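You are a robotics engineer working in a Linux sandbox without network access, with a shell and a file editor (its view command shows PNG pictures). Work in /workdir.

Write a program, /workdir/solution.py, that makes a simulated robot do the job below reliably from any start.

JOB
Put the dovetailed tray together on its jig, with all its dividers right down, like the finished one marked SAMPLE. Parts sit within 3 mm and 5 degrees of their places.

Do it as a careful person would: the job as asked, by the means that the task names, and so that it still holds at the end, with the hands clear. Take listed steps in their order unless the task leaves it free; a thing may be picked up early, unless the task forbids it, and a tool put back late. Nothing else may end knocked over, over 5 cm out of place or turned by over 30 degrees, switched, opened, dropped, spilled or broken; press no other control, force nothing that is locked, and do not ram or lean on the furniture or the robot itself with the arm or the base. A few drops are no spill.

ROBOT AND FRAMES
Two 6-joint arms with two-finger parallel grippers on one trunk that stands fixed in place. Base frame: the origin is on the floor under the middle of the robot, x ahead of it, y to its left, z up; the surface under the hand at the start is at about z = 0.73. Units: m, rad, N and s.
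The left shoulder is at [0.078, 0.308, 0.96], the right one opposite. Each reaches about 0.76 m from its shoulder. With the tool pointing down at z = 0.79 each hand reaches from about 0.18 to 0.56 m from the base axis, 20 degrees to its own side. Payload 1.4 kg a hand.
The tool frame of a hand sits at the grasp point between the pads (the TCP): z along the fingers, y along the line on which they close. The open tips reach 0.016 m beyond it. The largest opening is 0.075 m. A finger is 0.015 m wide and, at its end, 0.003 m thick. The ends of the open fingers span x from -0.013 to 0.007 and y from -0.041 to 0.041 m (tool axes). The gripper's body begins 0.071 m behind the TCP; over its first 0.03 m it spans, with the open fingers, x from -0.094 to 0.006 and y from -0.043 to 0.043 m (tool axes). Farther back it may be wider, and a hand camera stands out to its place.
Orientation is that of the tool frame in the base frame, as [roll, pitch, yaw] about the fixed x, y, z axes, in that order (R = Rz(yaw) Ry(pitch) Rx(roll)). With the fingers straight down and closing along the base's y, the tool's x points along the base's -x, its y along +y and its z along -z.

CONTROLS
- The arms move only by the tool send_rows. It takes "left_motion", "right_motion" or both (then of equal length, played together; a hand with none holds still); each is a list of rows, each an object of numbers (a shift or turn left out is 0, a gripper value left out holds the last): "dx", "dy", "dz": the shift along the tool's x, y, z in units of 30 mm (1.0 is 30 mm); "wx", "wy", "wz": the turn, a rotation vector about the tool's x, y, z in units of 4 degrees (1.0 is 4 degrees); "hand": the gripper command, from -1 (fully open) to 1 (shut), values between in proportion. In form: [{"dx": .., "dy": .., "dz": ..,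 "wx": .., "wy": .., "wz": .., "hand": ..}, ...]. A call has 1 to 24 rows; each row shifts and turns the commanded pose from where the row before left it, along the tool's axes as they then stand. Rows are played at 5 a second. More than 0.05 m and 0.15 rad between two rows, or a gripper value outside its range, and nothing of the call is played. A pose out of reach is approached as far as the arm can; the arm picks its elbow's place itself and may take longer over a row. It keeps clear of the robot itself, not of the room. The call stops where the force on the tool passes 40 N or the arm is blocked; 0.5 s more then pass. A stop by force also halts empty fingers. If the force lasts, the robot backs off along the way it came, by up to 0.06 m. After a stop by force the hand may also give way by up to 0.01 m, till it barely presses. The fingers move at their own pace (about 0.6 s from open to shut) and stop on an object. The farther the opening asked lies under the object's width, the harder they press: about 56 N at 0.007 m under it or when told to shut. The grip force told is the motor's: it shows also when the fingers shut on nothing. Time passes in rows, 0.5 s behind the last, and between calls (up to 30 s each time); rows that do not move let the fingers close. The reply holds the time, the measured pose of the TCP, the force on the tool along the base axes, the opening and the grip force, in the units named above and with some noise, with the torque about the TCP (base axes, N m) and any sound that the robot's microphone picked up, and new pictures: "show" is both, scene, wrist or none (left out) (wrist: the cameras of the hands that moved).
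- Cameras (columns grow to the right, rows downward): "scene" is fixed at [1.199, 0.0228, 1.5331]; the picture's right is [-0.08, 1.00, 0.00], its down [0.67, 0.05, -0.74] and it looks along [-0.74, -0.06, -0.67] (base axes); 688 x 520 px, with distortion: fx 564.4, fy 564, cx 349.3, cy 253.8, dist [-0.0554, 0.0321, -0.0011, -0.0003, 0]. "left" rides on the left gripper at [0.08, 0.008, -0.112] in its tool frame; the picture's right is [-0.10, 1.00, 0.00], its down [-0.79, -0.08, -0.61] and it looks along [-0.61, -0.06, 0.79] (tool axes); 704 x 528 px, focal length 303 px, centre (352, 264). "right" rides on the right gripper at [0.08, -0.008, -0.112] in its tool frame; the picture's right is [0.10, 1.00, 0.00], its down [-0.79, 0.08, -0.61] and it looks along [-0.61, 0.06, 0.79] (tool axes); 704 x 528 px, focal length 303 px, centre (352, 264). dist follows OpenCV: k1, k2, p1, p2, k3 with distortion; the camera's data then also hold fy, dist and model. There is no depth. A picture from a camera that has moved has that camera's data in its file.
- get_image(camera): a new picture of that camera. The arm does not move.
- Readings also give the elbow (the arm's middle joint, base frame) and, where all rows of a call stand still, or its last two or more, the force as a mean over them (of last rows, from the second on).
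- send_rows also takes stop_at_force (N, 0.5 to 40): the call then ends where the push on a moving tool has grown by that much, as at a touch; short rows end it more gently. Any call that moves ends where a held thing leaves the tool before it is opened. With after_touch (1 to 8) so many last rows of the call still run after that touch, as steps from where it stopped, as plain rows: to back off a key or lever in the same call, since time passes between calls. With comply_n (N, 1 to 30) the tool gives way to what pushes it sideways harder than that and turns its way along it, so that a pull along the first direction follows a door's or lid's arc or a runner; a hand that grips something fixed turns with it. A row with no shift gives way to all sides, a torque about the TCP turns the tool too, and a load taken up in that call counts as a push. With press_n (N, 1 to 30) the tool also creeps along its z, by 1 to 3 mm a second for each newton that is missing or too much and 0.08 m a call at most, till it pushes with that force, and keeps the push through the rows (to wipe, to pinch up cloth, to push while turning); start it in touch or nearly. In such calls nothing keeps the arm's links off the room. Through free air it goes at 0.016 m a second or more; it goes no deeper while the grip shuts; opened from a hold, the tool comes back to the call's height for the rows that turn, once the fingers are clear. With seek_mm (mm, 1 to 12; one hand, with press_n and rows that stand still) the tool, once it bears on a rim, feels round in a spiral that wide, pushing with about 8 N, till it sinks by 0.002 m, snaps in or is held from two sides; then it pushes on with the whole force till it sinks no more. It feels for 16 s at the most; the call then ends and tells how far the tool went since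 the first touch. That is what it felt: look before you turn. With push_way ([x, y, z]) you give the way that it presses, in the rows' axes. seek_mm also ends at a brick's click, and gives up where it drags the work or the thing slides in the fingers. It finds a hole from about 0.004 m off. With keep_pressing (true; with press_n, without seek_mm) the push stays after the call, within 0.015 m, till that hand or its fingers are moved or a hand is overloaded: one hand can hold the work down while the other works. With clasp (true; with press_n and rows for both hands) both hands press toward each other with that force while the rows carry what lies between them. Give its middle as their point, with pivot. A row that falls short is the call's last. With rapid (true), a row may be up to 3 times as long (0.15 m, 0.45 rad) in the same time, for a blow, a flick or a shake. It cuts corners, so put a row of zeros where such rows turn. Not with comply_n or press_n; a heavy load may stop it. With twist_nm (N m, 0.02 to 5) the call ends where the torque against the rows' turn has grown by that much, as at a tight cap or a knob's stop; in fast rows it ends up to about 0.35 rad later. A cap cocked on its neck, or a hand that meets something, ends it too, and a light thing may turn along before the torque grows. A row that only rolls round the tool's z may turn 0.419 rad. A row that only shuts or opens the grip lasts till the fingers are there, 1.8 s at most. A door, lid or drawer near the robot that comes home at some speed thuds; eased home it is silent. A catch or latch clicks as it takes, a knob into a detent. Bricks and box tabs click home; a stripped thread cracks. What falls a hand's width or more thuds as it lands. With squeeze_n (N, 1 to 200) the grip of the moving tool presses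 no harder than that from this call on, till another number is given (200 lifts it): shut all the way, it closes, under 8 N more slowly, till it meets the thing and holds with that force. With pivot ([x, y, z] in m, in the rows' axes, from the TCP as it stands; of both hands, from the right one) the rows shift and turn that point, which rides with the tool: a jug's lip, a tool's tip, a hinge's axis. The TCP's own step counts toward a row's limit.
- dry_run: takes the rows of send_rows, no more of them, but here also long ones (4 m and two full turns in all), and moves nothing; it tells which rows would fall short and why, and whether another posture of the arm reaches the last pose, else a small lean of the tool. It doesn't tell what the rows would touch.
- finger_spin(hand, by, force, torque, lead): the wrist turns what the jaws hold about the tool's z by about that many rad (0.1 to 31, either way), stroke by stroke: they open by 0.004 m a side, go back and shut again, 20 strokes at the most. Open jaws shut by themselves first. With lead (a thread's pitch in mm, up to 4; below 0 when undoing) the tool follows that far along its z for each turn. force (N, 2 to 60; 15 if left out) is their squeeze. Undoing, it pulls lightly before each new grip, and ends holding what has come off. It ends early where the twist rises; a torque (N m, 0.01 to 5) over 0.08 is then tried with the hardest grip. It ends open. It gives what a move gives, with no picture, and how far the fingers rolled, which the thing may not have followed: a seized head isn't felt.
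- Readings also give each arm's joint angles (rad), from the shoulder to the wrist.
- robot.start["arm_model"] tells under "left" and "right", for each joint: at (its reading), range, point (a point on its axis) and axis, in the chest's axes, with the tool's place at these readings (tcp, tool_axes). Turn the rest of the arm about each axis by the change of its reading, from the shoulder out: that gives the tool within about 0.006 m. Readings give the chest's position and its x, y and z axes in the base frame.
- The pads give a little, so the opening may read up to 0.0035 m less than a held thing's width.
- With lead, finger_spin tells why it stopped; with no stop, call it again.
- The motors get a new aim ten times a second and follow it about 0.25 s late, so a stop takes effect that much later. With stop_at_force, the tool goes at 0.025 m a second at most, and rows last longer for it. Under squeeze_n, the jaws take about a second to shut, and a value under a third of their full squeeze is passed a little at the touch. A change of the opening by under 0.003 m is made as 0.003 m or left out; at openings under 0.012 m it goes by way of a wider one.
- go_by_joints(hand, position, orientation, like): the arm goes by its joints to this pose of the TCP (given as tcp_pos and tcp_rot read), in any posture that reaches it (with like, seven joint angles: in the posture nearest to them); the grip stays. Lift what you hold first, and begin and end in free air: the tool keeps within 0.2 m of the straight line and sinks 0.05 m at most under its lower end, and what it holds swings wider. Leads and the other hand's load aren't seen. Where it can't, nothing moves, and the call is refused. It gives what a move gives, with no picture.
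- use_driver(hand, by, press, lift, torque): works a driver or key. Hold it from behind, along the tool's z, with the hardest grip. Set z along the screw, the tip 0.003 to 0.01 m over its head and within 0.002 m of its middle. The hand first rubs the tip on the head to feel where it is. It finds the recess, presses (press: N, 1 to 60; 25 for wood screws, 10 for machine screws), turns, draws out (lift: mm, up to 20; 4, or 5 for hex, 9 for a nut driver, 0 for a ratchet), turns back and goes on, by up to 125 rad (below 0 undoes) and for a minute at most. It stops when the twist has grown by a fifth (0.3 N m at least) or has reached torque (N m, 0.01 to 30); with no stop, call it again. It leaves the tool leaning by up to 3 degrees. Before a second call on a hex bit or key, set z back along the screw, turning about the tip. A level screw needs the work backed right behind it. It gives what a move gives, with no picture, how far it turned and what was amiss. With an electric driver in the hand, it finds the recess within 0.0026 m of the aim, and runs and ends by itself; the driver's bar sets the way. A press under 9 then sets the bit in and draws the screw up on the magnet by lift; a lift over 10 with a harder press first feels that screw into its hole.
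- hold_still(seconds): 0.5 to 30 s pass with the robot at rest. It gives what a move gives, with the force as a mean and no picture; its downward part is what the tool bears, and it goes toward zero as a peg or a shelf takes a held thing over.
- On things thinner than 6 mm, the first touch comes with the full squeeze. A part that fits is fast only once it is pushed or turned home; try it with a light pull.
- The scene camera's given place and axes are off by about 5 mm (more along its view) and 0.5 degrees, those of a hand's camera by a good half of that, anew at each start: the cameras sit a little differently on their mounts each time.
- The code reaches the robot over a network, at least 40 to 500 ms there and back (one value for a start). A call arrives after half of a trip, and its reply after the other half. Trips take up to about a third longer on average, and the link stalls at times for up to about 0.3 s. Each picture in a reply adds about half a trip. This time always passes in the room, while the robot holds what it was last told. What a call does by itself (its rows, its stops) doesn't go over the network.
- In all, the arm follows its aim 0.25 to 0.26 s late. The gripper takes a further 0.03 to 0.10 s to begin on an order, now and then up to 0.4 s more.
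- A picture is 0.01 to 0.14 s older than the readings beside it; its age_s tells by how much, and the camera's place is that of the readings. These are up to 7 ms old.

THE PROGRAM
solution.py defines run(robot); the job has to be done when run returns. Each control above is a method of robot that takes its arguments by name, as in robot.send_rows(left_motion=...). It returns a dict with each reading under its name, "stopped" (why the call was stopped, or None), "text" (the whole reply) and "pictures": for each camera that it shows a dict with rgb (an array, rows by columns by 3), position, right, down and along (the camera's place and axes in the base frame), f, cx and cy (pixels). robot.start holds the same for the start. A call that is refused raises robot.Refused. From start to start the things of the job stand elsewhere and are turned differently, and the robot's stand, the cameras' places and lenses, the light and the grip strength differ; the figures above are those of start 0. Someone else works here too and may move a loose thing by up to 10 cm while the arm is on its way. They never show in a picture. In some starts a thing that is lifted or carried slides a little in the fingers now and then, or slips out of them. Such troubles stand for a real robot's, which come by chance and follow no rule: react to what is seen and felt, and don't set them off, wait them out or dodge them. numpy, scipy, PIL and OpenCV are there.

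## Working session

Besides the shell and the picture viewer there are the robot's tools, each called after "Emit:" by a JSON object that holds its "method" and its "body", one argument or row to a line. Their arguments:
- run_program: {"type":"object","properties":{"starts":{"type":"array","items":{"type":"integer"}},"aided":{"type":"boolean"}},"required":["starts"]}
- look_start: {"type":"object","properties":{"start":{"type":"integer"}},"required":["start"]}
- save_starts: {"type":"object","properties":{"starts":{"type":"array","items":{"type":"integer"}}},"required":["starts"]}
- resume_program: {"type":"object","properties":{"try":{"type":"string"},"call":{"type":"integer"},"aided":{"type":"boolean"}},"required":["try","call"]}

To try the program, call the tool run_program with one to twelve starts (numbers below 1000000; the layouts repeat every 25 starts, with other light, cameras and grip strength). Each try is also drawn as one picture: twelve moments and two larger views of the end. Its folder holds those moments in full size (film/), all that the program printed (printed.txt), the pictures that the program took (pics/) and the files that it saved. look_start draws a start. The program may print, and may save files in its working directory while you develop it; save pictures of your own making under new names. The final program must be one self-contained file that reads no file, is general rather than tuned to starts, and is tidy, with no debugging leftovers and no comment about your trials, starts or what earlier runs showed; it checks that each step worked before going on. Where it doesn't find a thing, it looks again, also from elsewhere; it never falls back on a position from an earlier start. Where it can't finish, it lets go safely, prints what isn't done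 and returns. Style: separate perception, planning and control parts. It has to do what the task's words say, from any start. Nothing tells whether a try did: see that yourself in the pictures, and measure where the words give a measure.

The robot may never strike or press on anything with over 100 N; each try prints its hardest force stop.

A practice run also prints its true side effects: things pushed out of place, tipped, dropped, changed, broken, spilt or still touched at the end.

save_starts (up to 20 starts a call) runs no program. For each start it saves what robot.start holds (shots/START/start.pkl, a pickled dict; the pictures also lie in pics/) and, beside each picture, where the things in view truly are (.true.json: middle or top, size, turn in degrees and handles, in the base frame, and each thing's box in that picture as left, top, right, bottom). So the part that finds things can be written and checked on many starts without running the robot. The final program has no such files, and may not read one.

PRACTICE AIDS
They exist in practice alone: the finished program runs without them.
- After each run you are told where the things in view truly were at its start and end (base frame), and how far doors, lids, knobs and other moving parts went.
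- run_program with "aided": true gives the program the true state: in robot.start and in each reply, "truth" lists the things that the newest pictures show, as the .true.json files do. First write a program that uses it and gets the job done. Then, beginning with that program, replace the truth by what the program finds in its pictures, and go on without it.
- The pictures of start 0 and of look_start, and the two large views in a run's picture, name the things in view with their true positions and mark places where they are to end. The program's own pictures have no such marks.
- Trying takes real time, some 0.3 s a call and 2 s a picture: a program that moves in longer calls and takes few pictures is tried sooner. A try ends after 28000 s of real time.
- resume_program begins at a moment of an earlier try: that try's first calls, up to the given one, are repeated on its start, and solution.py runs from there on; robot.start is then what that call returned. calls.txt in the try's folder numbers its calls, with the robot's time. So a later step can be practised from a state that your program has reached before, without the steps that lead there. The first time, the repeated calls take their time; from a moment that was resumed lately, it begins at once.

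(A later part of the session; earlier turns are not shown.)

```bash
cd /workdir && : > dev/faults.txt && wc -l src/*.py && cat build.py && cat src/a_geom.py src/b_model.py
```

```text
  111 src/a_geom.py
  221 src/b_model.py
  261 src/c_vision.py
  145 src/d_kinematics.py
  244 src/e_world.py
  162 src/f_plan.py
  213 src/g_arm.py
  179 src/h_pilot.py
  147 src/i_landing.py
  236 src/j_job.py
 1919 total
import glob,re,sys
final='final' in sys.argv
out=[]
for f in sorted(glob.glob('/workdir/src/*.py')):
    t=open(f).read()
    t=re.sub(r'^from [a-z]_\w+ import \*\n\n\n','\n\n',t)
    if final: t=''.join(l for l in t.splitlines(True) if not l.rstrip().endswith('#DEV'))
    out.append(t)
open('/workdir/solution.py','w').write(''.join(out))
compile(''.join(out),'solution.py','exec');print(len(''.join(out).splitlines()),'lines')
"""Assembles the dovetailed tray on its jig: sides, ends, long dividers, short dividers.

Perception fits models of the jig, the parts and the fingers to the edges in each picture.
Planning picks, for every part, the arms, grasps and set-downs that carry it to its seat.
Control steers the soft arms by what the hand cameras see and checks every step.
"""
import contextlib
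import itertools
import math
from collections import namedtuple

import cv2
import numpy as np
from scipy.spatial import ConvexHull
from scipy.spatial.transform import Rotation
import sys; sys.path.insert(0, '/workdir/dev'); import devlog as dev  #DEV

MM = 0.001
DEG = math.pi / 180
HANDS = ("left", "right")


# ============================================================================
# Rigid transforms
# ============================================================================

def turn(vector):
    """Rotation matrix of a rotation vector."""
    return cv2.Rodrigues(np.asarray(vector, float))[0]


def rotvec(rotation):
    return Rotation.from_matrix(rotation).as_rotvec()


def pose(position=(0, 0, 0), rotation=None):
    out = np.eye(4)
    out[:3, 3] = position
    if rotation is not None:
        out[:3, :3] = rotation
    return out


def shift(x=0.0, y=0.0, z=0.0):
    return pose((x, y, z))


def spin(x=0.0, y=0.0, z=0.0):
    return pose(rotation=turn((x, y, z)))


def inverse(t):
    return pose(-t[:3, :3].T @ t[:3, 3], t[:3, :3].T)


def apply(t, points):
    return np.asarray(points) @ t[:3, :3].T + t[:3, 3]


def nudge(step):
    """Pose of a six-vector: shift, then rotation vector."""
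    return pose(step[:3], turn(step[3:]))


def offset(a, b):
    """Six-vector that leads from pose a to pose b, in the axes of a."""
    d = inverse(a) @ b
    return np.r_[d[:3, 3], rotvec(d[:3, :3])]


def blend(a, b, share):
    return a @ nudge(offset(a, b) * share)


def spread(mm, degrees):
    """Six-vector from lengths in mm and angles in degrees, each one number or three."""
    return np.r_[np.broadcast_to(mm, 3) * MM, np.broadcast_to(degrees, 3) * DEG]


def heading(t):
    return math.atan2(t[1, 0], t[0, 0])


def wrapped(angle):
    return (angle + math.pi) % (2 * math.pi) - math.pi


def unit(vector):
    return vector / np.linalg.norm(vector)


class Frame:
    """A pose within a parent frame, with the solid that sits there, if any."""

    def __init__(self, local, parent=None, shape=None):
        self.local, self.parent, self.shape = local, parent, shape

    @property
    def world(self):
        return self.parent.world @ self.local if self.parent else self.local

    def put(self, world):
        self.local = inverse(self.parent.world) @ world if self.parent else world

    def attach(self, parent):
        world = self.world
        self.parent = parent
        self.put(world)

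    def rides_on(self, other):
        return self is other or (self.parent is not None and self.parent.rides_on(other))
from a_geom import *


# ============================================================================
# Models of the jig, the parts and the gripper (drawn in mm)
# ============================================================================

TABLE, BOARD, PLY, OAK, WALNUT, BIRCH, METAL = range(7)
ALBEDO = np.array([[215, 180, 135], [85, 72, 70], [170, 140, 95], [195, 150, 95],
                   [105, 72, 58], [200, 185, 145], [60, 62, 66]], float)
SAMPLE_STEP = 1.2 * MM
OVERLAP = 1.5 * MM  # solids that seem to overlap by more can't both be where they seem


def distinct(rows):
    """Indices of the rows that are not repeats."""
    return np.unique(np.round(rows, 5) + 0.0, axis=0, return_index=True)[1]


class Shape:
    """A solid made of convex pieces, with points sampled along its true edges."""

    def __init__(self, pieces, material, traced=True):
        self.material, self.traced = material, traced
        planes, points, tangents, ranks = [], [], [], []
        pieces = [np.array(piece, float) * MM for piece in pieces]
        for piece in pieces:
            hull = ConvexHull(piece)
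            faces = hull.equations
            planes.append(faces[distinct(faces)])
            for face, neighbours in enumerate(hull.neighbors):
                for corner, other in enumerate(neighbours):
                    a, b = piece[np.delete(hull.simplices[face], corner)]
                    count = int(np.linalg.norm(b - a) / SAMPLE_STEP)
                    if other > face and faces[face, :3] @ faces[other, :3] < 0.99 and count > 1:
                        points.append(a + np.outer((np.arange(count) + 0.5) / count, b - a))
                        tangents.append(np.tile(unit(b - a), (count, 1)))
                        ranks.append(np.arange(count) - count // 2)
        most = max(map(len, planes))
        self.planes = np.array([np.vstack([p] + [p[:1]] * (most - len(p))) for p in planes], np.float32)
        self.corners = np.vstack(pieces)
        self.low, self.high = self.corners.min(0), self.corners.max(0)
        points, tangents, ranks = map(np.concatenate, (points, tangents, ranks))
        keep = np.sort(distinct(points))
        keep = keep[self._creased(points[keep], tangents[keep])]
        self.points, self.tangents, self.ranks = points[keep], tangents[keep], ranks[keep]
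        self.probes = self.points[self.ranks % 4 == 0]

    def _creased(self, points, tangents):
        """Tells edges of the whole solid from mere seams between its pieces."""
        a = np.cross(tangents, (0.31, 0.57, 0.76))
        a /= np.linalg.norm(a, axis=1)[:, None]
        b = np.cross(tangents, a)
        inside = sum(self.distance(points + 0.05 * MM * (a * math.cos(t) + b * math.sin(t))) < 0
                     for t in np.arange(24) * math.pi / 12)
        return (inside != 12) & (inside != 24)

    def distance(self, points):
        """Lower bound of each point's distance from the solid; below zero inside."""
        heights = points.astype(np.float32) @ self.planes[..., :3].reshape(-1, 3).T + self.planes[..., 3].ravel()
        return heights.reshape(len(points), *self.planes.shape[:2]).max(2).min(1)

    def gap(self, points, enough):
        near = points[((points > self.low - enough) & (points < self.high + enough)).all(1)]
        return min(enough, self.distance(near).min()) if len(near) else enough

    def cast(self, origin, rays):
        """Indices of the rays that may hit, with depth and normal of their first hit."""
        with np.errstate(all="ignore"):
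            a, b = (self.low - origin) / rays, (self.high - origin) / rays
            far = np.maximum(a, b).min(1)
            index = np.flatnonzero((np.minimum(a, b).max(1) <= far) & (far > 0))
            normals = self.planes[..., :3]
            slope = (rays[index].astype(np.float32) @ normals.reshape(-1, 3).T).reshape(-1, *normals.shape[:2])
            crossing = -(normals @ origin.astype(np.float32) + self.planes[..., 3]) / slope
            entries = np.where(slope < 0, crossing, -np.inf)
            depth = entries.max(2)
            depth[(depth > np.where(slope >= 0, crossing, np.inf).min(2)) | (depth <= 0)] = np.inf
        piece, row = depth.argmin(1), np.arange(len(index))
        return index, depth[row, piece], normals[piece, entries[row, piece].argmax(1)]


def box(x0, x1, y0, y1, z0, z1):
    return list(itertools.product((x0, x1), (y0, y1), (z0, z1)))


def prism(outline, z0, z1):
    return [(x, y, z) for x, y in outline for z in (z0, z1)]


def mirrored(pieces):
    return pieces + [[(-x, y, z) for x, y, z in piece] for piece in pieces]


def side_shape():
    half = [box(23.4, 56.6, 3, 7, 0, 48), box(63.4, 80, 3, 7, 0, 48), box(55, 85, -4, 4, -8, 0),
            prism([(80, -0.3), (80, 7), (100.05, 7), (97.95, -0.3)], 0, 48),
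            prism([(120, -0.3), (120, 7), (107.95, 7), (110.05, -0.3)], 0, 48)]
    middle = [box(-120, 120, -7, -0.3, 0, 48), box(-80, 80, -0.3, 3, 0, 48), box(-16.6, 16.6, 3, 7, 0, 48)]
    return Shape(mirrored(half) + middle, OAK)


def end_shape():
    tail = (prism([(63.6, -3.4), (63.6, 3.4), (71, 5.45), (71, -5.45)], 4.4, 43.6)
            + prism([(63.6, -2.2), (63.6, 2.2), (69.5, 4.2), (69.5, -4.2)], 0, 48))
    middle = [box(-63.6, 63.6, -7, 3, 0, 48), box(-18.1, 18.1, 3, 7, 0, 48)]
    return Shape(mirrored([box(24.9, 63.6, 3, 7, 0, 48), tail]) + middle, WALNUT)


def divider_shape(length, slots, web):
    def octagon(x0, x1, z0, z1, cut):
        return [(x0 + cut, z0), (x1 - cut, z0), (x1, z0 + cut), (x1, z1 - cut),
                (x1 - cut, z1), (x0 + cut, z1), (x0, z1 - cut), (x0, z0 + cut)]

    def tooth(x0, x1):
        return ([(x, y, z) for x, z in octagon(x0, x1, 0, 40, 1.6) for y in (-2.5, 2.5)]
                + [(x, y, z) for x, z in octagon(x0 + 0.5, x1 - 0.5, 0.5, 39.5, 1.35) for y in (-3, 3)])

    cuts = [-length / 2] + [slot + wall for slot in slots for wall in (-3.4, 3.4)] + [length / 2]
    teeth = [tooth(a, b) for a, b in zip(cuts[::2], cuts[1::2])]
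    return Shape(teeth + [box(6 - length / 2, length / 2 - 6, -3, 3, *web)], BIRCH)


def bottom_shape():
    half = [box(75.4, 84, -126, 126, 0, 12), box(66.6, 75.4, -126, -85.4, 0, 12),
            box(66.6, 75.4, -54.6, 54.6, 0, 12), box(66.6, 75.4, 85.4, 126, 0, 12)]
    return Shape(mirrored(half) + [box(-66.6, 66.6, -126, 126, 0, 12)], OAK)


def corner_blocks_shape():
    return Shape(mirrored([piece for s in (-1, 1) for piece in (
        box(84.8, 96.4, s * 100.7, s * 138.4, 0, 8), box(58.7, 84.8, s * 126.8, s * 138.4, 0, 8))]), BIRCH)


def rack_shape(rails, y0, y1, slots):
    cuts = [y0] + [y + s * (width + 1.3) / 2 for y, width in slots for s in (-1, 1)] + [y1]
    pieces = [box(x - 6.9, x + 6.9, y0, y1, 0, 10) for x in rails]
    pieces += [box(x - 6.9, x + 6.9, a, b, 10, 23.8) for x in rails for a, b in zip(cuts[::2], cuts[1::2])]
    return Shape(pieces, BIRCH)


# A finger in sections along the tool's z: z, near x, far x, inner y and outer y from the pad's plane.
FINGER = [(16, 0.4, -4, 1.6, 2), (10, 6.3, -4.6, 0.1, 2.8), (0, 5.9, -14.8, 0.1, 4.7), (-20, 7.3, -32, 1.1, 7.7),
          (-40, 6.3, -48, 2, 17.3), (-56, 6.8, -60, 2.9, 23.3), (-66, 3.3, -70, 1.4, 25.5)]


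def finger_shape(sign):
    rings = [[(x, sign * y, z) for x in (near, far) for y in (inner, outer)] for z, near, far, inner, outer in FINGER]
    return Shape([a + b for a, b in zip(rings, rings[1:])], METAL)


FINGER_SHAPES = [finger_shape(1), finger_shape(-1)]
CARRIAGE_SHAPES = [Shape([box(-75, 7, -s * 36, s * 28, -82, -62)], METAL, traced=False) for s in (1, -1)]
PALM_SHAPE = Shape([box(-96, 9, -46, 46, -104, -69), box(-80, 4, -38, 38, -200, -104)], METAL, traced=False)
CAMERA_SHAPE = Shape([box(0, 102, -28, 28, -135, -92)], METAL, traced=False)

# A part's frame: x along it, y through it toward its grooves, z up from its foot.
# It enters its seat at x = -reach and x = reach, and then sinks by `sink`.
Kind = namedtuple("Kind", "name shape length thickness height reach sink weight reversible")
SIDE = Kind("side", side_shape(), *np.array([240, 14, 48, 80, 8]) * MM, 1.1, False)
END = Kind("end", end_shape(), *np.array([142, 14, 48, 68, 48]) * MM, 0.55, False)
LONG = Kind("long divider", divider_shape(201, (-60, -20, 20, 60), (1, 19.5)),
            *np.array([201, 6, 40, 98, 48]) * MM, 0.3, True)
SHORT = Kind("short divider", divider_shape(135, (-21.5, 21.5), (20.5, 39)),
             *np.array([135, 6, 40, 65, 48]) * MM, 0.2, True)

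# The jig's frame: on the board's top, under the middle of the tray's bottom, y along the board.
BOARD_HEIGHT = 20 * MM
FLOOR = 12 * MM
RACK_DEPTH = 13.8 * MM
BOTTOM_SHAPE = bottom_shape()
JIG_SHAPES = [
    Shape([box(-102, 162, -390, 390, -20, 0)], BOARD),
    corner_blocks_shape(),
    rack_shape((5, 55), 185, 355, [(200, 6), (244, 6), (290, 14), (340, 14)]),
    rack_shape((-37, 37), -376, -153, [(-361, 14), (-316, 14), (-276, 6), (-240, 6), (-204, 6), (-168, 6)])]


def spot(x, y, z, degrees):
    return shift(x * MM, y * MM, z * MM) @ spin(z=degrees * DEG)


SLOTS = ([(SIDE, spot(30, y, 10, 0)) for y in (290, 340)] + [(END, spot(0, y, 10, 180)) for y in (-316, -361)]
         + [(LONG, spot(30, y, 10, 0)) for y in (200, 244)]
         + [(SHORT, spot(0, y, 10, 0)) for y in (-168, -204, -240, -276)])

# A seat's hosts are the seats of the parts that hold its two ends; a side is held by the bottom.
Seat = namedtuple("Seat", "name kind spot hosts")
SEATS = [
    Seat("far side", SIDE, spot(71, 0, 12, 90), ()),
    Seat("near side", SIDE, spot(-71, 0, 12, -90), ()),
    Seat("right end", END, spot(0, -104, 12, 0), ("near side", "far side")),
    Seat("left end", END, spot(0, 104, 12, 180), ("far side", "near side")),
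    Seat("far long divider", LONG, spot(21.5, 0, 12, 90), ("right end", "left end")),
    Seat("near long divider", LONG, spot(-21.5, 0, 12, 90), ("right end", "left end")),
] + [Seat(f"short divider {i + 1}", SHORT, spot(0, y, 12, 0), ("near side", "far side"))
     for i, y in enumerate((60, 20, -20, -60))]


def gripper_solids(tool, opening):
    """The solids of a hand, each as (shape, pose)."""
    fingers = [(shape, tool @ shift(y=sign * opening / 2)) for shape, sign in zip(FINGER_SHAPES, (1, -1))]
    return fingers + [(PALM_SHAPE, tool), (CAMERA_SHAPE, tool)]


def clearance(solids, obstacles, enough=8 * MM):
    """Least gap between solids and the shapes of some frames; below zero where they overlap."""
    gap = enough
    for obstacle in obstacles:
        back = inverse(obstacle.world)
        for shape, place in solids:
            relative = back @ place
            gap = obstacle.shape.gap(apply(relative, shape.probes), gap)
            gap = shape.gap(apply(inverse(relative), obstacle.shape.probes), gap)
            if gap < -OVERLAP:
                return gap
    return gap


def lowest(solids):
    return min(apply(place, shape.corners)[:, 2].min() for shape, place in solids)
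```

```bash
cd /workdir && cat src/c_vision.py
```

```text
from b_model import *


# ============================================================================
# Perception: fitting the models to the edges in a picture
# ============================================================================

PLAIN_CONTRAST = 90  # from here on, shade doesn't change which side of an edge is the brighter


class Outline:
    """Points on the edges that a picture should show."""

    def __init__(self, bodies, owner, points, tangents, contrast, clean):
        self.bodies, self.owner, self.points, self.tangents = bodies, owner, points, tangents
        self.contrast, self.clean = contrast, clean

    def of(self, bodies):
        return np.isin(self.owner, [i for i, body in enumerate(self.bodies) if body in bodies])

    def riding_on(self, frame):
        return np.array([body.rides_on(frame) for body in self.bodies])[self.owner]


class View:
    """One picture, with the frame of the camera that took it.

    Edges are sampled every `spacing` pixels, on the bodies named in `subjects` or else on all.
    """

    def __init__(self, picture, camera, spacing=5.0, subjects=None):
        self.camera, self.spacing, self.subjects = camera, spacing, subjects
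        self.focal = np.array([picture["f"], picture.get("fy", picture["f"])])
        self.centre = np.array([picture["cx"], picture["cy"]]) - 0.5
        self.rgb = np.asarray(picture["rgb"])
        if np.any(picture.get("dist", 0)):
            matrix = np.array([[self.focal[0], 0, self.centre[0]], [0, self.focal[1], self.centre[1]], [0, 0, 1]])
            self.rgb = cv2.undistort(self.rgb, matrix, np.asarray(picture["dist"], float))
        self.image = cv2.GaussianBlur(self.rgb.astype(np.float32), (0, 0), 0.6)
        self.size = np.array(self.rgb.shape[1::-1])
        self._maps = {}

    def project(self, points):
        return points[..., :2] / points[..., 2:] * self.focal + self.centre

    def rays(self, pixels):
        return np.column_stack([(pixels - self.centre) / self.focal, np.ones(len(pixels))])

    def cast(self, bodies, pixels):
        """Depth, normal and index of the body seen at each pixel (-1 for none)."""
        rays, camera = self.rays(pixels), self.camera.world
        depth, normal, owner = np.full(len(rays), np.inf), np.zeros((len(rays), 3)), np.full(len(rays), -1)
        for i, body in enumerate(bodies):
            world = body.world
            seen_from = inverse(world) @ camera
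            index, far, facing = body.shape.cast(seen_from[:3, 3], rays @ seen_from[:3, :3].T)
            nearer = far < depth[index]
            index = index[nearer]
            depth[index], normal[index], owner[index] = far[nearer], facing[nearer] @ world[:3, :3].T, i
        return depth, normal, owner

    def locate(self, bodies, owner, points, tangents):
        """Camera coordinates, pixels and image normals of edge points, and the pixels that a metre of edge takes."""
        to_camera = inverse(self.camera.world)
        poses = np.array([to_camera @ body.world for body in bodies])[owner]
        place = np.einsum("nij,nj->ni", poses[:, :3, :3], points) + poses[:, :3, 3]
        place[:, 2] = np.maximum(place[:, 2], 1e-4)
        pixels = self.project(place)
        along = self.project(place + 1e-5 * np.einsum("nij,nj->ni", poses[:, :3, :3], tangents)) - pixels
        stretch = np.linalg.norm(along, axis=1) + 1e-12
        return place, pixels, along[:, ::-1] * (-1, 1) / stretch[:, None], stretch / 1e-5

    def outline(self, bodies, only=None):
        """The visible edges of the bodies, or of some of them."""
        only = only or self.subjects or bodies
        traced = [(i, body.shape) for i, body in enumerate(bodies) if body.shape.traced and body in only]
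        owner = np.concatenate([np.full(len(shape.points), i) for i, shape in traced])
        points, tangents, ranks = (np.concatenate([getattr(shape, name) for _, shape in traced])
                                   for name in ("points", "tangents", "ranks"))
        place, pixels, normal, stretch = self.locate(bodies, owner, points, tangents)
        every = np.clip(np.round(self.spacing / (stretch * SAMPLE_STEP)), 1, 40).astype(int)
        keep = np.flatnonzero((place[:, 2] > 0.03) & (ranks % every == 0) & (stretch * place[:, 2] > 0.1 * self.focal[0])
                              & ((pixels > 5) & (pixels < self.size - 6)).all(1))
        keep = keep[self.cast(bodies, pixels[keep])[0] > place[keep, 2] - 0.5 * MM]
        across = np.array([-2.5, -0.3, 0.3, 2.5])[:, None, None] * normal[keep]
        depth, facing, seen = self.cast(bodies, (pixels[keep] + across).reshape(-1, 2))
        depth, facing, seen = np.minimum(depth, 9).reshape(4, -1), facing.reshape(4, -1, 3), seen.reshape(4, -1)
        material = np.array([body.shape.material for body in bodies] + [TABLE])[seen]
        upward = np.where(seen < 0, 1, facing[..., 2])
        material[(material == BOARD) & (upward < 0.5)] = PLY
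        colour = ALBEDO[material] * (0.62 + 0.38 * np.clip(upward, 0, 1))[..., None]

        def alike(a, b):
            return (seen[a] == seen[b]) & (((facing[a] - facing[b]) ** 2).sum(1) < 0.1)

        edge = (~alike(1, 2) | (np.abs(depth[1] - depth[2]) > 4 * MM)) & (seen[1:3] == owner[keep]).any(0)
        edge &= (material[1:3] != METAL).any(0)
        edge &= np.array([body.shape.traced for body in bodies] + [True])[seen].all(0)
        edge &= (material[1:3] != METAL).all(0) | (np.array([b.shape.material for b in bodies])[owner[keep]] == METAL)
        clean = alike(0, 1) & alike(2, 3)
        keep = keep[edge]
        return Outline(bodies, owner[keep], points[keep], tangents[keep], (colour[2] - colour[1])[edge], clean[edge])

    def match(self, pixels, normal, contrast, reach):
        """Offset along each normal to the picture's best-fitting edge, and that edge's strength."""
        steps = np.arange(-reach - 1.5, reach + 1.51, 0.5)
        line = pixels[:, None] + steps[None, :, None] * normal[:, None]
        along = normal[:, None, ::-1] * (1, -1)
        profile = sum(cv2.remap(self.image, (line + k * along).astype(np.float32), None, cv2.INTER_CUBIC,
                                borderMode=cv2.BORDER_REPLICATE) for k in (-1.5, 0, 1.5)) / 3
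        slope, steps = profile[:, 2:] - profile[:, :-2], steps[2:-2]
        size = np.linalg.norm(contrast, axis=1)[:, None]
        signed = (slope * (contrast / (size + 1e-9))[:, None]).sum(2)
        score = np.where(size > PLAIN_CONTRAST, signed, np.linalg.norm(slope, axis=2))
        before, here, after = score[:, :-2], score[:, 1:-1], score[:, 2:]
        peak = (here > before) & (here >= after) & (here > 5)
        merit = np.where(peak, np.sqrt(np.abs(here)) * np.exp(-0.5 * (steps / (0.7 * reach)) ** 2), 0)
        best = np.arange(len(pixels)), merit.argmax(1)
        found = merit[best] > 0
        fine = 0.25 * (before[best] - after[best]) / np.minimum(before[best] - 2 * here[best] + after[best], -1e-6)
        return np.where(found, steps[best[1]] + fine, 0), np.where(found, here[best], 0)

    def edge_maps(self, blur):
        """For 12 directions, how near each pixel is to an edge brightening that way; then 6 for either way."""
        if 0 not in self._maps:
            smooth = np.log(cv2.GaussianBlur(self.image, (0, 0), 0.9) + 15)
            gx, gy = (cv2.Sobel(smooth, cv2.CV_32F, *order) / 8 for order in ((1, 0), (0, 1)))
            channel = (gx ** 2 + gy ** 2).argmax(2)[..., None]
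            gx, gy = (np.take_along_axis(g, channel, 2)[..., 0] for g in (gx, gy))
            size = np.hypot(gx, gy) + 1e-6
            strength = np.clip(size / 0.035 - 0.3, 0, 1)
            maps = [np.clip((gx * math.cos(a) + gy * math.sin(a)) / size, 0, 1) ** 8 * strength
                    for a in np.arange(12) * math.pi / 6]
            self._maps[0] = [m.astype(np.float32) for m in maps + [maps[i] + maps[i + 6] for i in range(6)]]
        if blur not in self._maps:
            square = np.ones((int(blur) | 1,) * 2, np.uint8)
            self._maps[blur] = np.array([cv2.GaussianBlur(cv2.dilate(m, square), (0, 0), 0.6 * blur)
                                         for m in self._maps[0]])
        return self._maps[blur]


def camera_pose(picture):
    axes = np.column_stack([picture["right"], picture["down"], picture["along"]])
    return pose(picture["position"], Rotation.from_matrix(axes).as_matrix())


def measure(view, outline, reach):
    place, pixels, normal, _ = view.locate(outline.bodies, outline.owner, outline.points, outline.tangents)
    if not len(place):
        return place, normal, np.zeros(0), np.zeros(0)
    return (place, normal) + view.match(pixels, normal, outline.contrast, reach)


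def sensitivity(view, outline, place, normal, frames):
    """How many pixels each edge point moves along its normal as the frames shift and turn."""
    scaled = normal * view.focal / place[:, 2:]
    gradient = np.column_stack([scaled, -(scaled * place[:, :2]).sum(1) / place[:, 2]])
    columns = []
    for frame in frames:
        seen = inverse(view.camera.world) @ frame.world
        sign = outline.riding_on(frame).astype(float) - view.camera.rides_on(frame)
        pull = gradient @ seen[:3, :3] * sign[:, None]
        columns += [pull, np.cross((place - seen[:3, 3]) @ seen[:3, :3], pull)]
    return np.hstack(columns)


def fit(views, bodies, beliefs, reaches=(5, 3, 2, 2), only=None):
    """Moves the frames in `beliefs`, a dict of frame: (expected local pose, spread), onto the pictures' edges."""
    frames = list(beliefs)
    stiffness = np.concatenate([beliefs[frame][1] for frame in frames]) ** -2.0
    outlines, moved = None, math.inf
    for reach in reaches:
        if moved > 1.0:
            outlines, moved = [view.outline(bodies, only) for view in views], 0.0
        rows = []
        for view, outline in zip(views, outlines):
            place, normal, miss, strength = measure(view, outline, reach)
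            trust = np.minimum(strength / 25, 1) * np.where(outline.clean, 1, 0.3)
            rows.append((sensitivity(view, outline, place, normal, frames), miss, trust))
        jacobian, miss, trust = map(np.concatenate, zip(*rows))
        expected = np.concatenate([offset(frame.local, beliefs[frame][0]) for frame in frames])
        step = np.zeros(len(expected))
        for _ in range(6):
            weighted = jacobian.T * (trust / (1 + ((miss - jacobian @ step) * 5 / reach) ** 2))
            step = np.linalg.solve(weighted @ jacobian + np.diag(stiffness), weighted @ miss + stiffness * expected)
        for frame, change in zip(frames, step.reshape(-1, 6)):
            frame.local = frame.local @ nudge(change)
        moved += np.percentile(np.abs(jacobian @ step), 95) if len(miss) else 0
    return Evidence(views, [view.outline(bodies, only) for view in views] if moved > 1.0 else outlines)


class Evidence:
    """How well pictures bear out the edges that the models predict."""

    def __init__(self, views, outlines):
        self.outlines, found, weight = outlines, [], []
        for view, outline in zip(views, outlines):
            _, _, miss, strength = measure(view, outline, 2)
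            found.append((strength > 0) & (np.abs(miss) < 0.9))
            weight.append(np.clip(np.linalg.norm(outline.contrast, axis=1) / 60, 0.25, 1) * np.where(outline.clean, 1, 0.4))
        self.found, self.weight = np.concatenate(found), np.concatenate(weight)

    def _weights(self, bodies):
        return self.weight * np.concatenate([outline.of(bodies) for outline in self.outlines])

    def amount(self, *bodies):
        return self._weights(bodies).sum()

    def support(self, *bodies):
        """The share of the bodies' edges that was found."""
        return self._weights(bodies) @ self.found / (self.amount(*bodies) + 2)

    def merit(self, *bodies):
        """How many more of the bodies' edges were found than chance would give."""
        return self._weights(bodies) @ (self.found - 0.3)


def search(view, outline, pivot, span, blurs=(7, 5, 3, 2), tries=3000, keep=1):
    """Shifts and turns of the outline about a pivot, within a span, that lay it best onto the picture's edges.

    They are returned as transforms in the base frame, the best first.
    """
    rng = np.random.default_rng(0)
    place, _, normal, _ = view.locate(outline.bodies, outline.owner, outline.points, outline.tangents)
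    size = np.linalg.norm(outline.contrast, axis=1)
    chosen = np.argsort(-rng.random(len(size)) * np.minimum(size + 20, 80) * (outline.clean + 0.5))[:250]
    if len(chosen) < 8:
        return [np.eye(4)]
    normal = normal[chosen] * np.where(outline.contrast[chosen].sum(1) < 0, -1, 1)[:, None]
    direction = np.round(np.arctan2(normal[:, 1], normal[:, 0]) * 6 / math.pi).astype(int)
    layer = np.where(size[chosen] > PLAIN_CONTRAST, direction % 12, 12 + direction % 6)
    seen = inverse(view.camera.world) @ pivot
    local = apply(inverse(seen), place[chosen])

    def project(steps):
        turns = seen[:3, :3] @ Rotation.from_rotvec(steps[:, 3:]).as_matrix()
        points = local @ turns.transpose(0, 2, 1) + apply(seen, steps[:, :3])[:, None]
        points[..., 2] = np.maximum(points[..., 2], 0.01)
        return view.project(points)

    def score(steps, blur):
        pixels = np.clip(project(steps), 0, view.size - 1).round().astype(int)
        return view.edge_maps(blur)[layer, pixels[..., 1], pixels[..., 0]].mean(1)

    base = project(np.zeros((1, 6)))
    pixels_per_unit = np.median(np.linalg.norm(project(np.eye(6) * 1e-4) - base, axis=2), axis=1) / 1e-4 + 1e-6
    steps = np.vstack([np.zeros(6), rng.uniform(-1, 1, (tries, 6)) * span])
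    scores = np.concatenate([score(chunk, blurs[0]) for chunk in np.array_split(steps, tries // 2000 + 1)])
    steps = steps[np.argsort(-scores)[:40]]
    for blur in np.repeat(blurs, 2):
        jitter = rng.normal(size=(len(steps), 30, 6)) * np.minimum(span / 3, 0.5 * blur / pixels_per_unit)
        jitter[:, 0] = 0
        trials = np.clip(steps[:, None] + jitter, -1.2 * span, 1.2 * span)
        scores = score(trials.reshape(-1, 6), blur).reshape(len(steps), -1)
        steps = trials[np.arange(len(steps)), scores.argmax(1)][np.argsort(-scores.max(1))]
        steps = steps[:max(12, len(steps) * 3 // 4)]
    pixels, kept = project(steps), [0]
    for i in range(1, len(steps)):
        if all(np.median(np.linalg.norm(pixels[i] - pixels[j], axis=1)) > 5 for j in kept):
            kept.append(i)
    return [pivot @ nudge(steps[i]) @ inverse(pivot) for i in kept[:keep]]
```

```bash
cd /workdir && cat src/d_kinematics.py src/e_world.py
```

```text
from c_vision import *


# ============================================================================
# Kinematics
# ============================================================================

JOINTS = [0, 1, 3, 4, 5, 6]
SWING, SHOULDER, ELBOW, PITCH, ROLL, TWIST = range(6)
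LEAST_BEND = 0.15  # of the elbow


def read_tool(reply, hand):
    return pose(reply[hand + "_tcp_pos"], Rotation.from_euler("xyz", reply[hand + "_tcp_rot"]).as_matrix())


def angle_about(axis, a, b):
    """Angle that turns vector a toward vector b about an axis."""
    across = axis[0] * (a[1] * b[2] - a[2] * b[1]) + axis[1] * (a[2] * b[0] - a[0] * b[2]) \
        + axis[2] * (a[0] * b[1] - a[1] * b[0])
    return math.atan2(across, a @ b - (a @ axis) * (b @ axis))


class Kinematics:
    """An arm with a vertical swing, three parallel pitch joints, and a roll and a twist that cross."""

    def __init__(self, start, hand):
        model = start["arm_model"][hand]
        chest = pose(start["chest position"], Rotation.from_matrix(np.array(start["chest axes"]).T).as_matrix())
        self.rest = np.array(model["at"])[JOINTS]
        self.limits = np.array(model["range"])[JOINTS]
        self.points = apply(chest, np.array(model["point"])[JOINTS])
        self.axes = np.array([unit(chest[:3, :3] @ model["axis"][j]) for j in JOINTS])
        self.tool = chest @ pose(model["tcp"], Rotation.from_matrix(np.array(model["tool_axes"]).T).as_matrix())
        self.wrist = self.points[TWIST] + self.axes[TWIST] * (self.axes[TWIST] @ (self.points[ROLL] - self.points[TWIST]))
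        self.wrist_in_tool = apply(inverse(self.tool), self.wrist)
        self.upper, self.fore = np.diff(self.points[SHOULDER:PITCH + 1], axis=0)
        self.straight = self.rest[ELBOW] - angle_about(self.axes[ELBOW], self.upper, self.fore)

    def chain(self, q):
        """Pose of the tool, and point and direction of every joint's axis."""
        rotation, position, points, axes = np.eye(3), np.zeros(3), [], []
        for axis, point, angle in zip(self.axes, self.points, q - self.rest):
            points.append(rotation @ point + position)
            axes.append(rotation @ axis)
            rotation = rotation @ turn(axis * angle)
            position = points[-1] - rotation @ point
        return pose(position, rotation) @ self.tool, np.array(points), np.array(axes)

    def forward(self, q):
        return self.chain(q)[0]

    def jacobian(self, q, point=None):
        tool, points, axes = self.chain(q)
        return np.vstack([np.cross(axes, (tool[:3, 3] if point is None else point) - points).T, axes.T])

    def inverse(self, tool):
        """Joint angles, elbow up, for a pose of the tool; where it is too far, the arm stretches toward it."""
        swing, pitch, roll, twist = self.axes[[SWING, PITCH, ROLL, TWIST]]
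        base = self.points[SWING]
        wrist = apply(tool, self.wrist_in_tool) - base
        q = np.zeros(6)
        q[SWING] = angle_about(swing, self.wrist - base, wrist)
        back = turn(-swing * q[SWING])
        rotation = back @ tool[:3, :3] @ self.tool[:3, :3].T
        pointing = rotation @ twist
        level = np.cross(pitch, roll) * np.sign(np.cross(pitch, roll) @ twist)
        q[ROLL] = angle_about(roll, twist, level * math.sqrt(max(0, 1 - (pointing @ pitch) ** 2)) + pitch * (pointing @ pitch))
        rolled = turn(roll * q[ROLL])
        total = angle_about(pitch, rolled @ twist, pointing)
        pitched = turn(pitch * total)
        q[TWIST] = angle_about(twist, roll, (pitched @ rolled).T @ rotation @ roll)
        reach = back @ wrist + base - pitched @ (self.wrist - self.points[PITCH]) - self.points[SHOULDER]
        a, b = np.linalg.norm(self.upper), np.linalg.norm(self.fore)
        bend = (reach @ reach - a * a - b * b) / (2 * a * b)
        q[ELBOW] = self.straight + math.acos(np.clip(bend, -1, math.cos(LEAST_BEND))) - self.rest[ELBOW]
        q[SHOULDER] = angle_about(pitch, self.upper + turn(pitch * q[ELBOW]) @ self.fore, reach)
        q[PITCH] = total - q[SHOULDER] - q[ELBOW]
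        return wrapped(q + self.rest)

    def margin(self, q):
        """Angle left to the nearest joint limit or to the straight elbow."""
        return min((q - self.limits[:, 0]).min(), (self.limits[:, 1] - q).min(),
                   (q[ELBOW] - self.straight - LEAST_BEND) / 2)

    def read(self, reply, hand):
        """Joint angles of a reply, refined by its finer reading of the tool's position."""
        q = np.array(reply[hand + "_joint angles"])[JOINTS]
        model, read = self.forward(q), read_tool(reply, hand)
        weight = np.r_[[1 / 0.00008] * 3, [1 / 0.0004] * 3]
        error = np.r_[read[:3, 3] - model[:3, 3], rotvec(read[:3, :3] @ model[:3, :3].T)]
        system = np.vstack([self.jacobian(q) * weight[:, None], np.eye(6) / 0.0004])
        return q + np.linalg.lstsq(system, np.r_[error * weight, np.zeros(6)], rcond=None)[0]


class Calibration:
    """Learns from the hand camera where the tool truly is for given joint readings."""

    PRIOR = np.r_[[0.025] * 6, 0.0, 0.04, 0.06, 0.1, 0.1, 0.0, spread(8, 0.4), spread(2, 0.4)]
    RIPPLE, NOISE = spread(2, 0.3), spread(1.2, 0.2)

    def __init__(self, kinematics):
        self.kinematics, self.samples = kinematics, []
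        self.weights = self.last_miss = None

    def _features(self, q):
        """Effects on the tool of offsets of the joints, their sag, and offsets of the base and of the tool."""
        tool, points, axes = self.kinematics.chain(q)
        levers = np.cross(axes, tool[:3, 3] - points)
        joints = np.vstack([levers.T, axes.T])
        base, hand = np.eye(6), np.kron(np.eye(2), tool[:3, :3])
        base[:3, 3:] = np.cross(np.eye(3), tool[:3, 3] - points[SHOULDER]).T
        return np.hstack([joints, joints * levers[:, 2], base, hand]) * self.PRIOR

    def _covariance(self, q, features):
        closeness = np.exp(-((self.qs - q) ** 2).sum(1) / (2 * 0.4 ** 2))
        return features @ self.features.T + np.kron(closeness, np.diag(self.RIPPLE ** 2))

    def _error(self, q):
        if self.weights is None:
            return np.zeros(6)
        recent = math.exp(-((self.qs[-1] - q) ** 2).sum() / (2 * 0.3 ** 2))
        return self._covariance(q, self._features(q)) @ self.weights + recent * self.last_miss

    def add(self, q, true_tool):
        read = self.kinematics.forward(q)
        error = np.r_[true_tool[:3, 3] - read[:3, 3], rotvec(true_tool[:3, :3] @ read[:3, :3].T)]
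        self.samples = [s for s in self.samples if np.abs(s[0] - q).max() > 0.06][-50:] + [(q, self._features(q), error)]
        self.qs = np.array([s[0] for s in self.samples])
        self.features = np.vstack([s[1] for s in self.samples])
        matrix = np.vstack([self._covariance(*s[:2]) for s in self.samples]) + np.diag(np.tile(self.NOISE ** 2, len(self.qs)))
        self.weights = np.linalg.solve(matrix, np.concatenate([s[2] for s in self.samples]))
        self.last_miss = self.weights[-6:] * self.NOISE ** 2

    def forward(self, q):
        read, error = self.kinematics.forward(q), self._error(q)
        return pose(read[:3, 3] + error[:3], turn(error[3:]) @ read[:3, :3])

    def inverse(self, tool):
        """Joint readings that put the true tool at a pose."""
        q = self.kinematics.inverse(tool)
        for _ in range(4):
            error = self._error(q)
            q = self.kinematics.inverse(pose(tool[:3, 3] - error[:3], turn(-error[3:]) @ tool[:3, :3]))
        return q
from d_kinematics import *


# ============================================================================
# Perception: what is where
# ============================================================================

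TABLE_HEIGHT = 0.73
GOOD, FAIR, POOR = 0.7, 0.5, 0.4  # shares of the predicted edges that a picture bears out

# How closely a part keeps to where it is expected ...
IN_RACK = spread((2, 0.5, 0.2), (2, 0.3, 0.5))
IN_SEAT = spread((0.3, 0.3, 0.1), (0.5, 0.1, 0.15))
IN_HAND = spread((0.6, 0.4, 0.6), (0.6, 0.4, 0.3))
STANDING = spread((4, 4, 0.3), (1, 0.2, 3))
UNSURE = spread((5, 5, 5), (5, 3, 4))
# ... and how far off it is looked for when it isn't there.
SLID = spread((15, 0.4, 15), (0.5, 15, 0.3))
STUCK = spread((0.3, 0.3, 20), (1, 8, 0.2))
TIPPED = spread((0.3, 0.3, 8), (15, 3, 0.2))
STRAYED = spread((10, 10, 20), (15, 8, 6))
MOVED = spread((36, 36, 0.3), (1, 0.2, 35))  # one of nine fields round its last place


class Part(Frame):
    """A loose part, expected at `rest` within `play`."""

    def __init__(self, kind, local, parent):
        super().__init__(local, parent, kind.shape)
        self.kind, self.seat = kind, None
        self.rest, self.play = local, IN_RACK

    def expect(self, parent, play, rest=None):
        self.attach(parent)
        self.rest, self.play = self.local if rest is None else rest, play


class Hand:
    """The camera of a hand, and the tool and its solids as that camera sees them."""

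    def __init__(self, start, name):
        self.camera = Frame(camera_pose(start["pictures"][name]))
        self.tool = Frame(inverse(self.camera.local) @ read_tool(start, name), self.camera)
        self.nominal = self.tool.local
        self.fingers = [Frame(np.eye(4), self.tool, shape) for shape in FINGER_SHAPES]
        carriages = [Frame(np.eye(4), finger, shape) for finger, shape in zip(self.fingers, CARRIAGE_SHAPES)]
        self.solids = self.fingers + carriages + [Frame(np.eye(4), self.tool, PALM_SHAPE)]
        self.held = None
        self.sightings = 0

    def move(self, tool, opening):
        self.camera.local = tool @ inverse(self.tool.local)
        for finger, sign in zip(self.fingers, (1, -1)):
            finger.local = shift(y=sign * opening / 2)


def between_pads(local):
    """The pose nearest to a held part's that lies flat between the pads."""
    along = unit(local[:3, 0] * (1, 0, 1))
    through = np.array([0.0, math.copysign(1, local[1, 1]), 0.0])
    return pose(local[:3, 3] * (1, 0, 1), np.column_stack([along, through, np.cross(along, through)]))


def upright(place, height=None):
    """The upright pose nearest to one, at its own or at another height."""
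    return shift(*place[:2, 3], place[2, 3] if height is None else height) @ spin(z=heading(place))


class World:
    """The jig, its parts and the two hands, kept up to date from pictures."""

    def __init__(self, start):
        self.jig = Frame(shift(0.5, 0, TABLE_HEIGHT + BOARD_HEIGHT))
        self.bottom = Frame(np.eye(4), self.jig, BOTTOM_SHAPE)
        self.fixtures = [Frame(np.eye(4), self.jig, shape) for shape in JIG_SHAPES] + [self.bottom]
        self.parts = [Part(kind, slot, self.jig) for kind, slot in SLOTS]
        self.hands = {name: Hand(start, name) for name in HANDS}
        self.scene_camera = Frame(camera_pose(start["pictures"]["scene"]))
        self.overseen = False  # whether the scene camera has found the jig

    def resting(self, but=None):
        return self.fixtures + [part for part in self.parts if part.rides_on(self.jig) and part is not but]

    def bodies(self):
        return self.fixtures + self.parts + [solid for hand in self.hands.values() for solid in hand.solids]

    def seated(self, name):
        return next((part for part in self.parts if part.seat and part.seat.name == name), None)

    def vacant(self):
        return [seat for seat in SEATS if not self.seated(seat.name)]

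    def pinned(self, part):
        """Whether parts of a later kind already hold a part in its seat."""
        later = SEATS[[seat.kind for seat in SEATS].index(part.kind):]
        return bool(part.seat) and any(self.seated(seat.name) for seat in later if seat.kind is not part.kind)

    def in_seat_frame(self, part, seat):
        return inverse(self.bottom.world @ seat.spot) @ part.world

    def stands_in(self, part, seat):
        """Whether a part of the right kind is at least half way down in a seat, the right way round."""
        place = self.in_seat_frame(part, seat)
        near = (np.abs(place[:3, 3]) < (5 * MM, 5 * MM, seat.kind.sink / 2)).all()
        return part.kind is seat.kind and near and (place[0, 0] > 0 or part.kind.reversible)

    def seat_pose(self, seat):
        """Where a seat is, given how the parts that form it stand."""
        if not seat.hosts:
            return self.bottom.world @ seat.spot
        mouths = []
        for name, sign in zip(seat.hosts, (-1, 1)):
            host = self.seated(name)
            mouth = apply(seat.spot, (sign * seat.kind.length / 2, 0, seat.kind.sink))
            mouths.append(apply(host.local @ inverse(host.seat.spot), mouth))
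        middle, along = (mouths[0] + mouths[1]) / 2, mouths[1] - mouths[0]
        return self.bottom.world @ shift(middle[0], middle[1], FLOOR) @ spin(z=math.atan2(along[1], along[0]))

    def find_jig(self, picture, camera, camera_spread):
        """Searches a picture for the jig; True if it is found."""
        view, guess, given = View(picture, camera), self.jig.local, camera.local
        things, bodies = self.resting(), self.bodies()
        span = spread((150, 200, 15), (0, 0, 20)) + camera_spread
        best = (FAIR, guess, given)
        for move in search(view, view.outline(bodies, things), guess, span, tries=30000, keep=4):
            level = upright(move @ guess, TABLE_HEIGHT + BOARD_HEIGHT)
            self.jig.local, camera.local = level, level @ inverse(move @ guess) @ given
            beliefs = {self.jig: (level, spread((50, 50, 1), (0.05, 0.05, 10))), camera: (given, camera_spread)}
            support = fit([view], bodies, beliefs, (8, 6, 4, 3, 2, 2), things).support(*things)
            if support > best[0]:
                best = (support, self.jig.local, camera.local)
        dev.say(f"  find jig {best[0]:.2f}", best[1][:3, 3].round(4), round(heading(best[1]), 4))  #DEV
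        _, self.jig.local, camera.local = best
        return best[0] > FAIR

    def oversee(self, picture):
        """Finds the jig in a picture of the scene camera, if it shows it."""
        self.overseen = self.find_jig(picture, self.scene_camera, spread(5, 0.5))
        return self.overseen

    def learn_mount(self, name, picture):
        """Finds from the fingers' outline how the camera sits on its hand; False if they don't stand out."""
        hand = self.hands[name]
        view = View(picture, hand.camera)
        beliefs = {hand.tool: (hand.nominal, spread(3, 0.3))}
        evidence = fit([view], self.bodies(), beliefs, (14, 12, 10, 8, 6, 4, 3, 2, 2), only=hand.fingers)
        dev.seen(name, [view], evidence, "mount")  #DEV
        if evidence.support(*hand.fingers) < GOOD:
            hand.tool.local = hand.nominal
        return hand.tool.local is not hand.nominal

    def _locate_hand(self, view, hand):
        """Fits a hand's camera to the jig and what rests on it; False if the picture doesn't show them."""
        bodies, resting, expected = self.bodies(), self.resting(), hand.camera.local

        def fit_from(guess, reaches):
            hand.camera.local = guess
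            evidence = fit([view], bodies, {hand.camera: (expected, spread(10, 3))}, reaches, resting)
            return evidence.support(*resting) * evidence.amount(*resting) ** 0.2, evidence, hand.camera.local

        fits = [fit_from(expected, (8, 5, 3))]
        if fits[0][1].support(*resting) < GOOD or hand.sightings < 2:
            hand.camera.local = expected
            wrist = hand.tool.world @ shift(-0.04, 0, -0.2)
            span = spread(12, 8) if hand.sightings < 2 else spread(8, 3)
            fits += [fit_from(inverse(move) @ expected, (7, 5, 3, 2))
                     for move in search(view, view.outline(bodies, resting), wrist, span, tries=8000, keep=3)]
        _, evidence, found = max(fits, key=lambda candidate: candidate[0])
        seen = evidence.support(*resting) > POOR and evidence.amount(*resting) > 25
        hand.camera.local = found if seen else expected
        hand.sightings += seen
        if not seen: dev.seen("", [view], evidence, "lost")  #DEV
        return seen

    def _sightings(self, views, part, place, pivot, span, **effort):
        """Local poses within a span of a place at which one of the pictures seems to show a part."""
        part.put(place)
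        return [inverse(part.parent.world) @ move @ place for view in views
                for move in search(view, view.outline(self.bodies(), [part]), pivot, span, **effort)]

    def _weigh(self, views, part, guess, belief, reaches=(5, 3, 2)):
        """Fits a part from a guess; returns the merit and the support of the result, and the local pose."""
        part.local = guess
        evidence = fit(views, self.bodies(), {part: belief}, reaches, [part])
        return evidence.merit(part), evidence.support(part), part.local

    def _review(self, views, part, span, lead):
        """Keeps a part where it is expected, unless the pictures show it elsewhere by a clear lead."""
        held, play = not part.rides_on(self.jig), np.minimum(span, UNSURE)
        last = part.local if held else part.rest @ nudge(np.clip(offset(part.rest, part.local), -span, span))
        expected, guesses = last if held else part.rest, [last]
        merit, support, kept = self._weigh(views, part, expected, (part.rest, part.play), (4, 3, 2))
        if support < GOOD:
            place = part.parent.world @ expected
            guesses += self._sightings(views, part, place, part.parent.world if held else place, span, keep=2)
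        best = max((self._weigh(views, part, guess, (between_pads(guess) if held else guess, play))
                    for guess in guesses), key=lambda candidate: candidate[0])
        dev.say(f"    review {merit:.1f}/{support:.2f} other {best[0]:.1f}/{best[1]:.2f} {dev.vec(offset(kept, best[2]))}")  #DEV
        part.local = kept
        if best[0] > merit + lead * (abs(merit) + 30) and best[1] > POOR:
            dev.say("  !! moved", dev.vec(offset(part.rest, best[2])))  #DEV
            part.local = best[2]
            part.expect(part.parent, *((IN_HAND, between_pads(part.local)) if held else (play,)))

    def _seek(self, views, part):
        """Looks for a part that has been moved, wherever it may stand near its last place."""
        last, others = part.world, self.resting(but=part)
        best = (0.0, FAIR, part.local)
        levels = (-part.shape.low[2], BOARD_HEIGHT - part.shape.low[2], BOARD_HEIGHT + FLOOR)
        for x, y, height in itertools.product((-2, 0, 2), (-2, 0, 2), levels):
            place = upright(last @ shift(x * MOVED[0], y * MOVED[1]), TABLE_HEIGHT + height)
            for guess in self._sightings(views, part, place, place, MOVED, tries=6000, keep=2):
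                found = self._weigh(views, part, guess, (guess, STANDING + IN_RACK), (8, 5, 3, 2))
                if found[0] > best[0] and found[1] > FAIR and clearance([(part.shape, part.world)], others) > -OVERLAP:
                    best = found
        dev.say(f"    seek {best[0]:.1f}/{best[1]:.2f}", dev.vec(offset(last, part.parent.world @ best[2])))  #DEV
        part.local = best[2]
        part.expect(self.bottom, STANDING)

    def track(self, name, picture, overview=None, doubted=None, span=STRAYED):
        """Updates a hand's true pose and the parts in view; None if the picture doesn't show the jig.

        An overview from the scene camera adds a second sight of the held part, or of a doubted one,
        which is looked for within a span.
        """
        hand = self.hands[name]
        views, expected = [View(picture, hand.camera)], hand.camera.local
        if not self._locate_hand(views[0], hand):
            return None
        part = doubted or hand.held
        if overview and self.overseen:
            views.append(View(overview, self.scene_camera, 3.0, [part]))
        if doubted and span is MOVED:
            self._seek(views, part)
        elif doubted:
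            self._review(views, part, span, 0.08)
        elif overview:
            self._review(views, part, SLID, 0.15)
        beliefs = {part: (part.rest, part.play) for part in self.parts if part.rides_on(self.jig) or part is hand.held}
        beliefs[self.bottom] = (np.eye(4), spread((0.5, 0.5, 0.05), (0.03, 0.03, 0.2)))
        beliefs[hand.camera] = (expected, spread(10, 3))
        evidence = fit(views, self.bodies(), beliefs, (3, 2, 2))
        dev.seen(name, views, evidence, "")  #DEV
        return evidence
```

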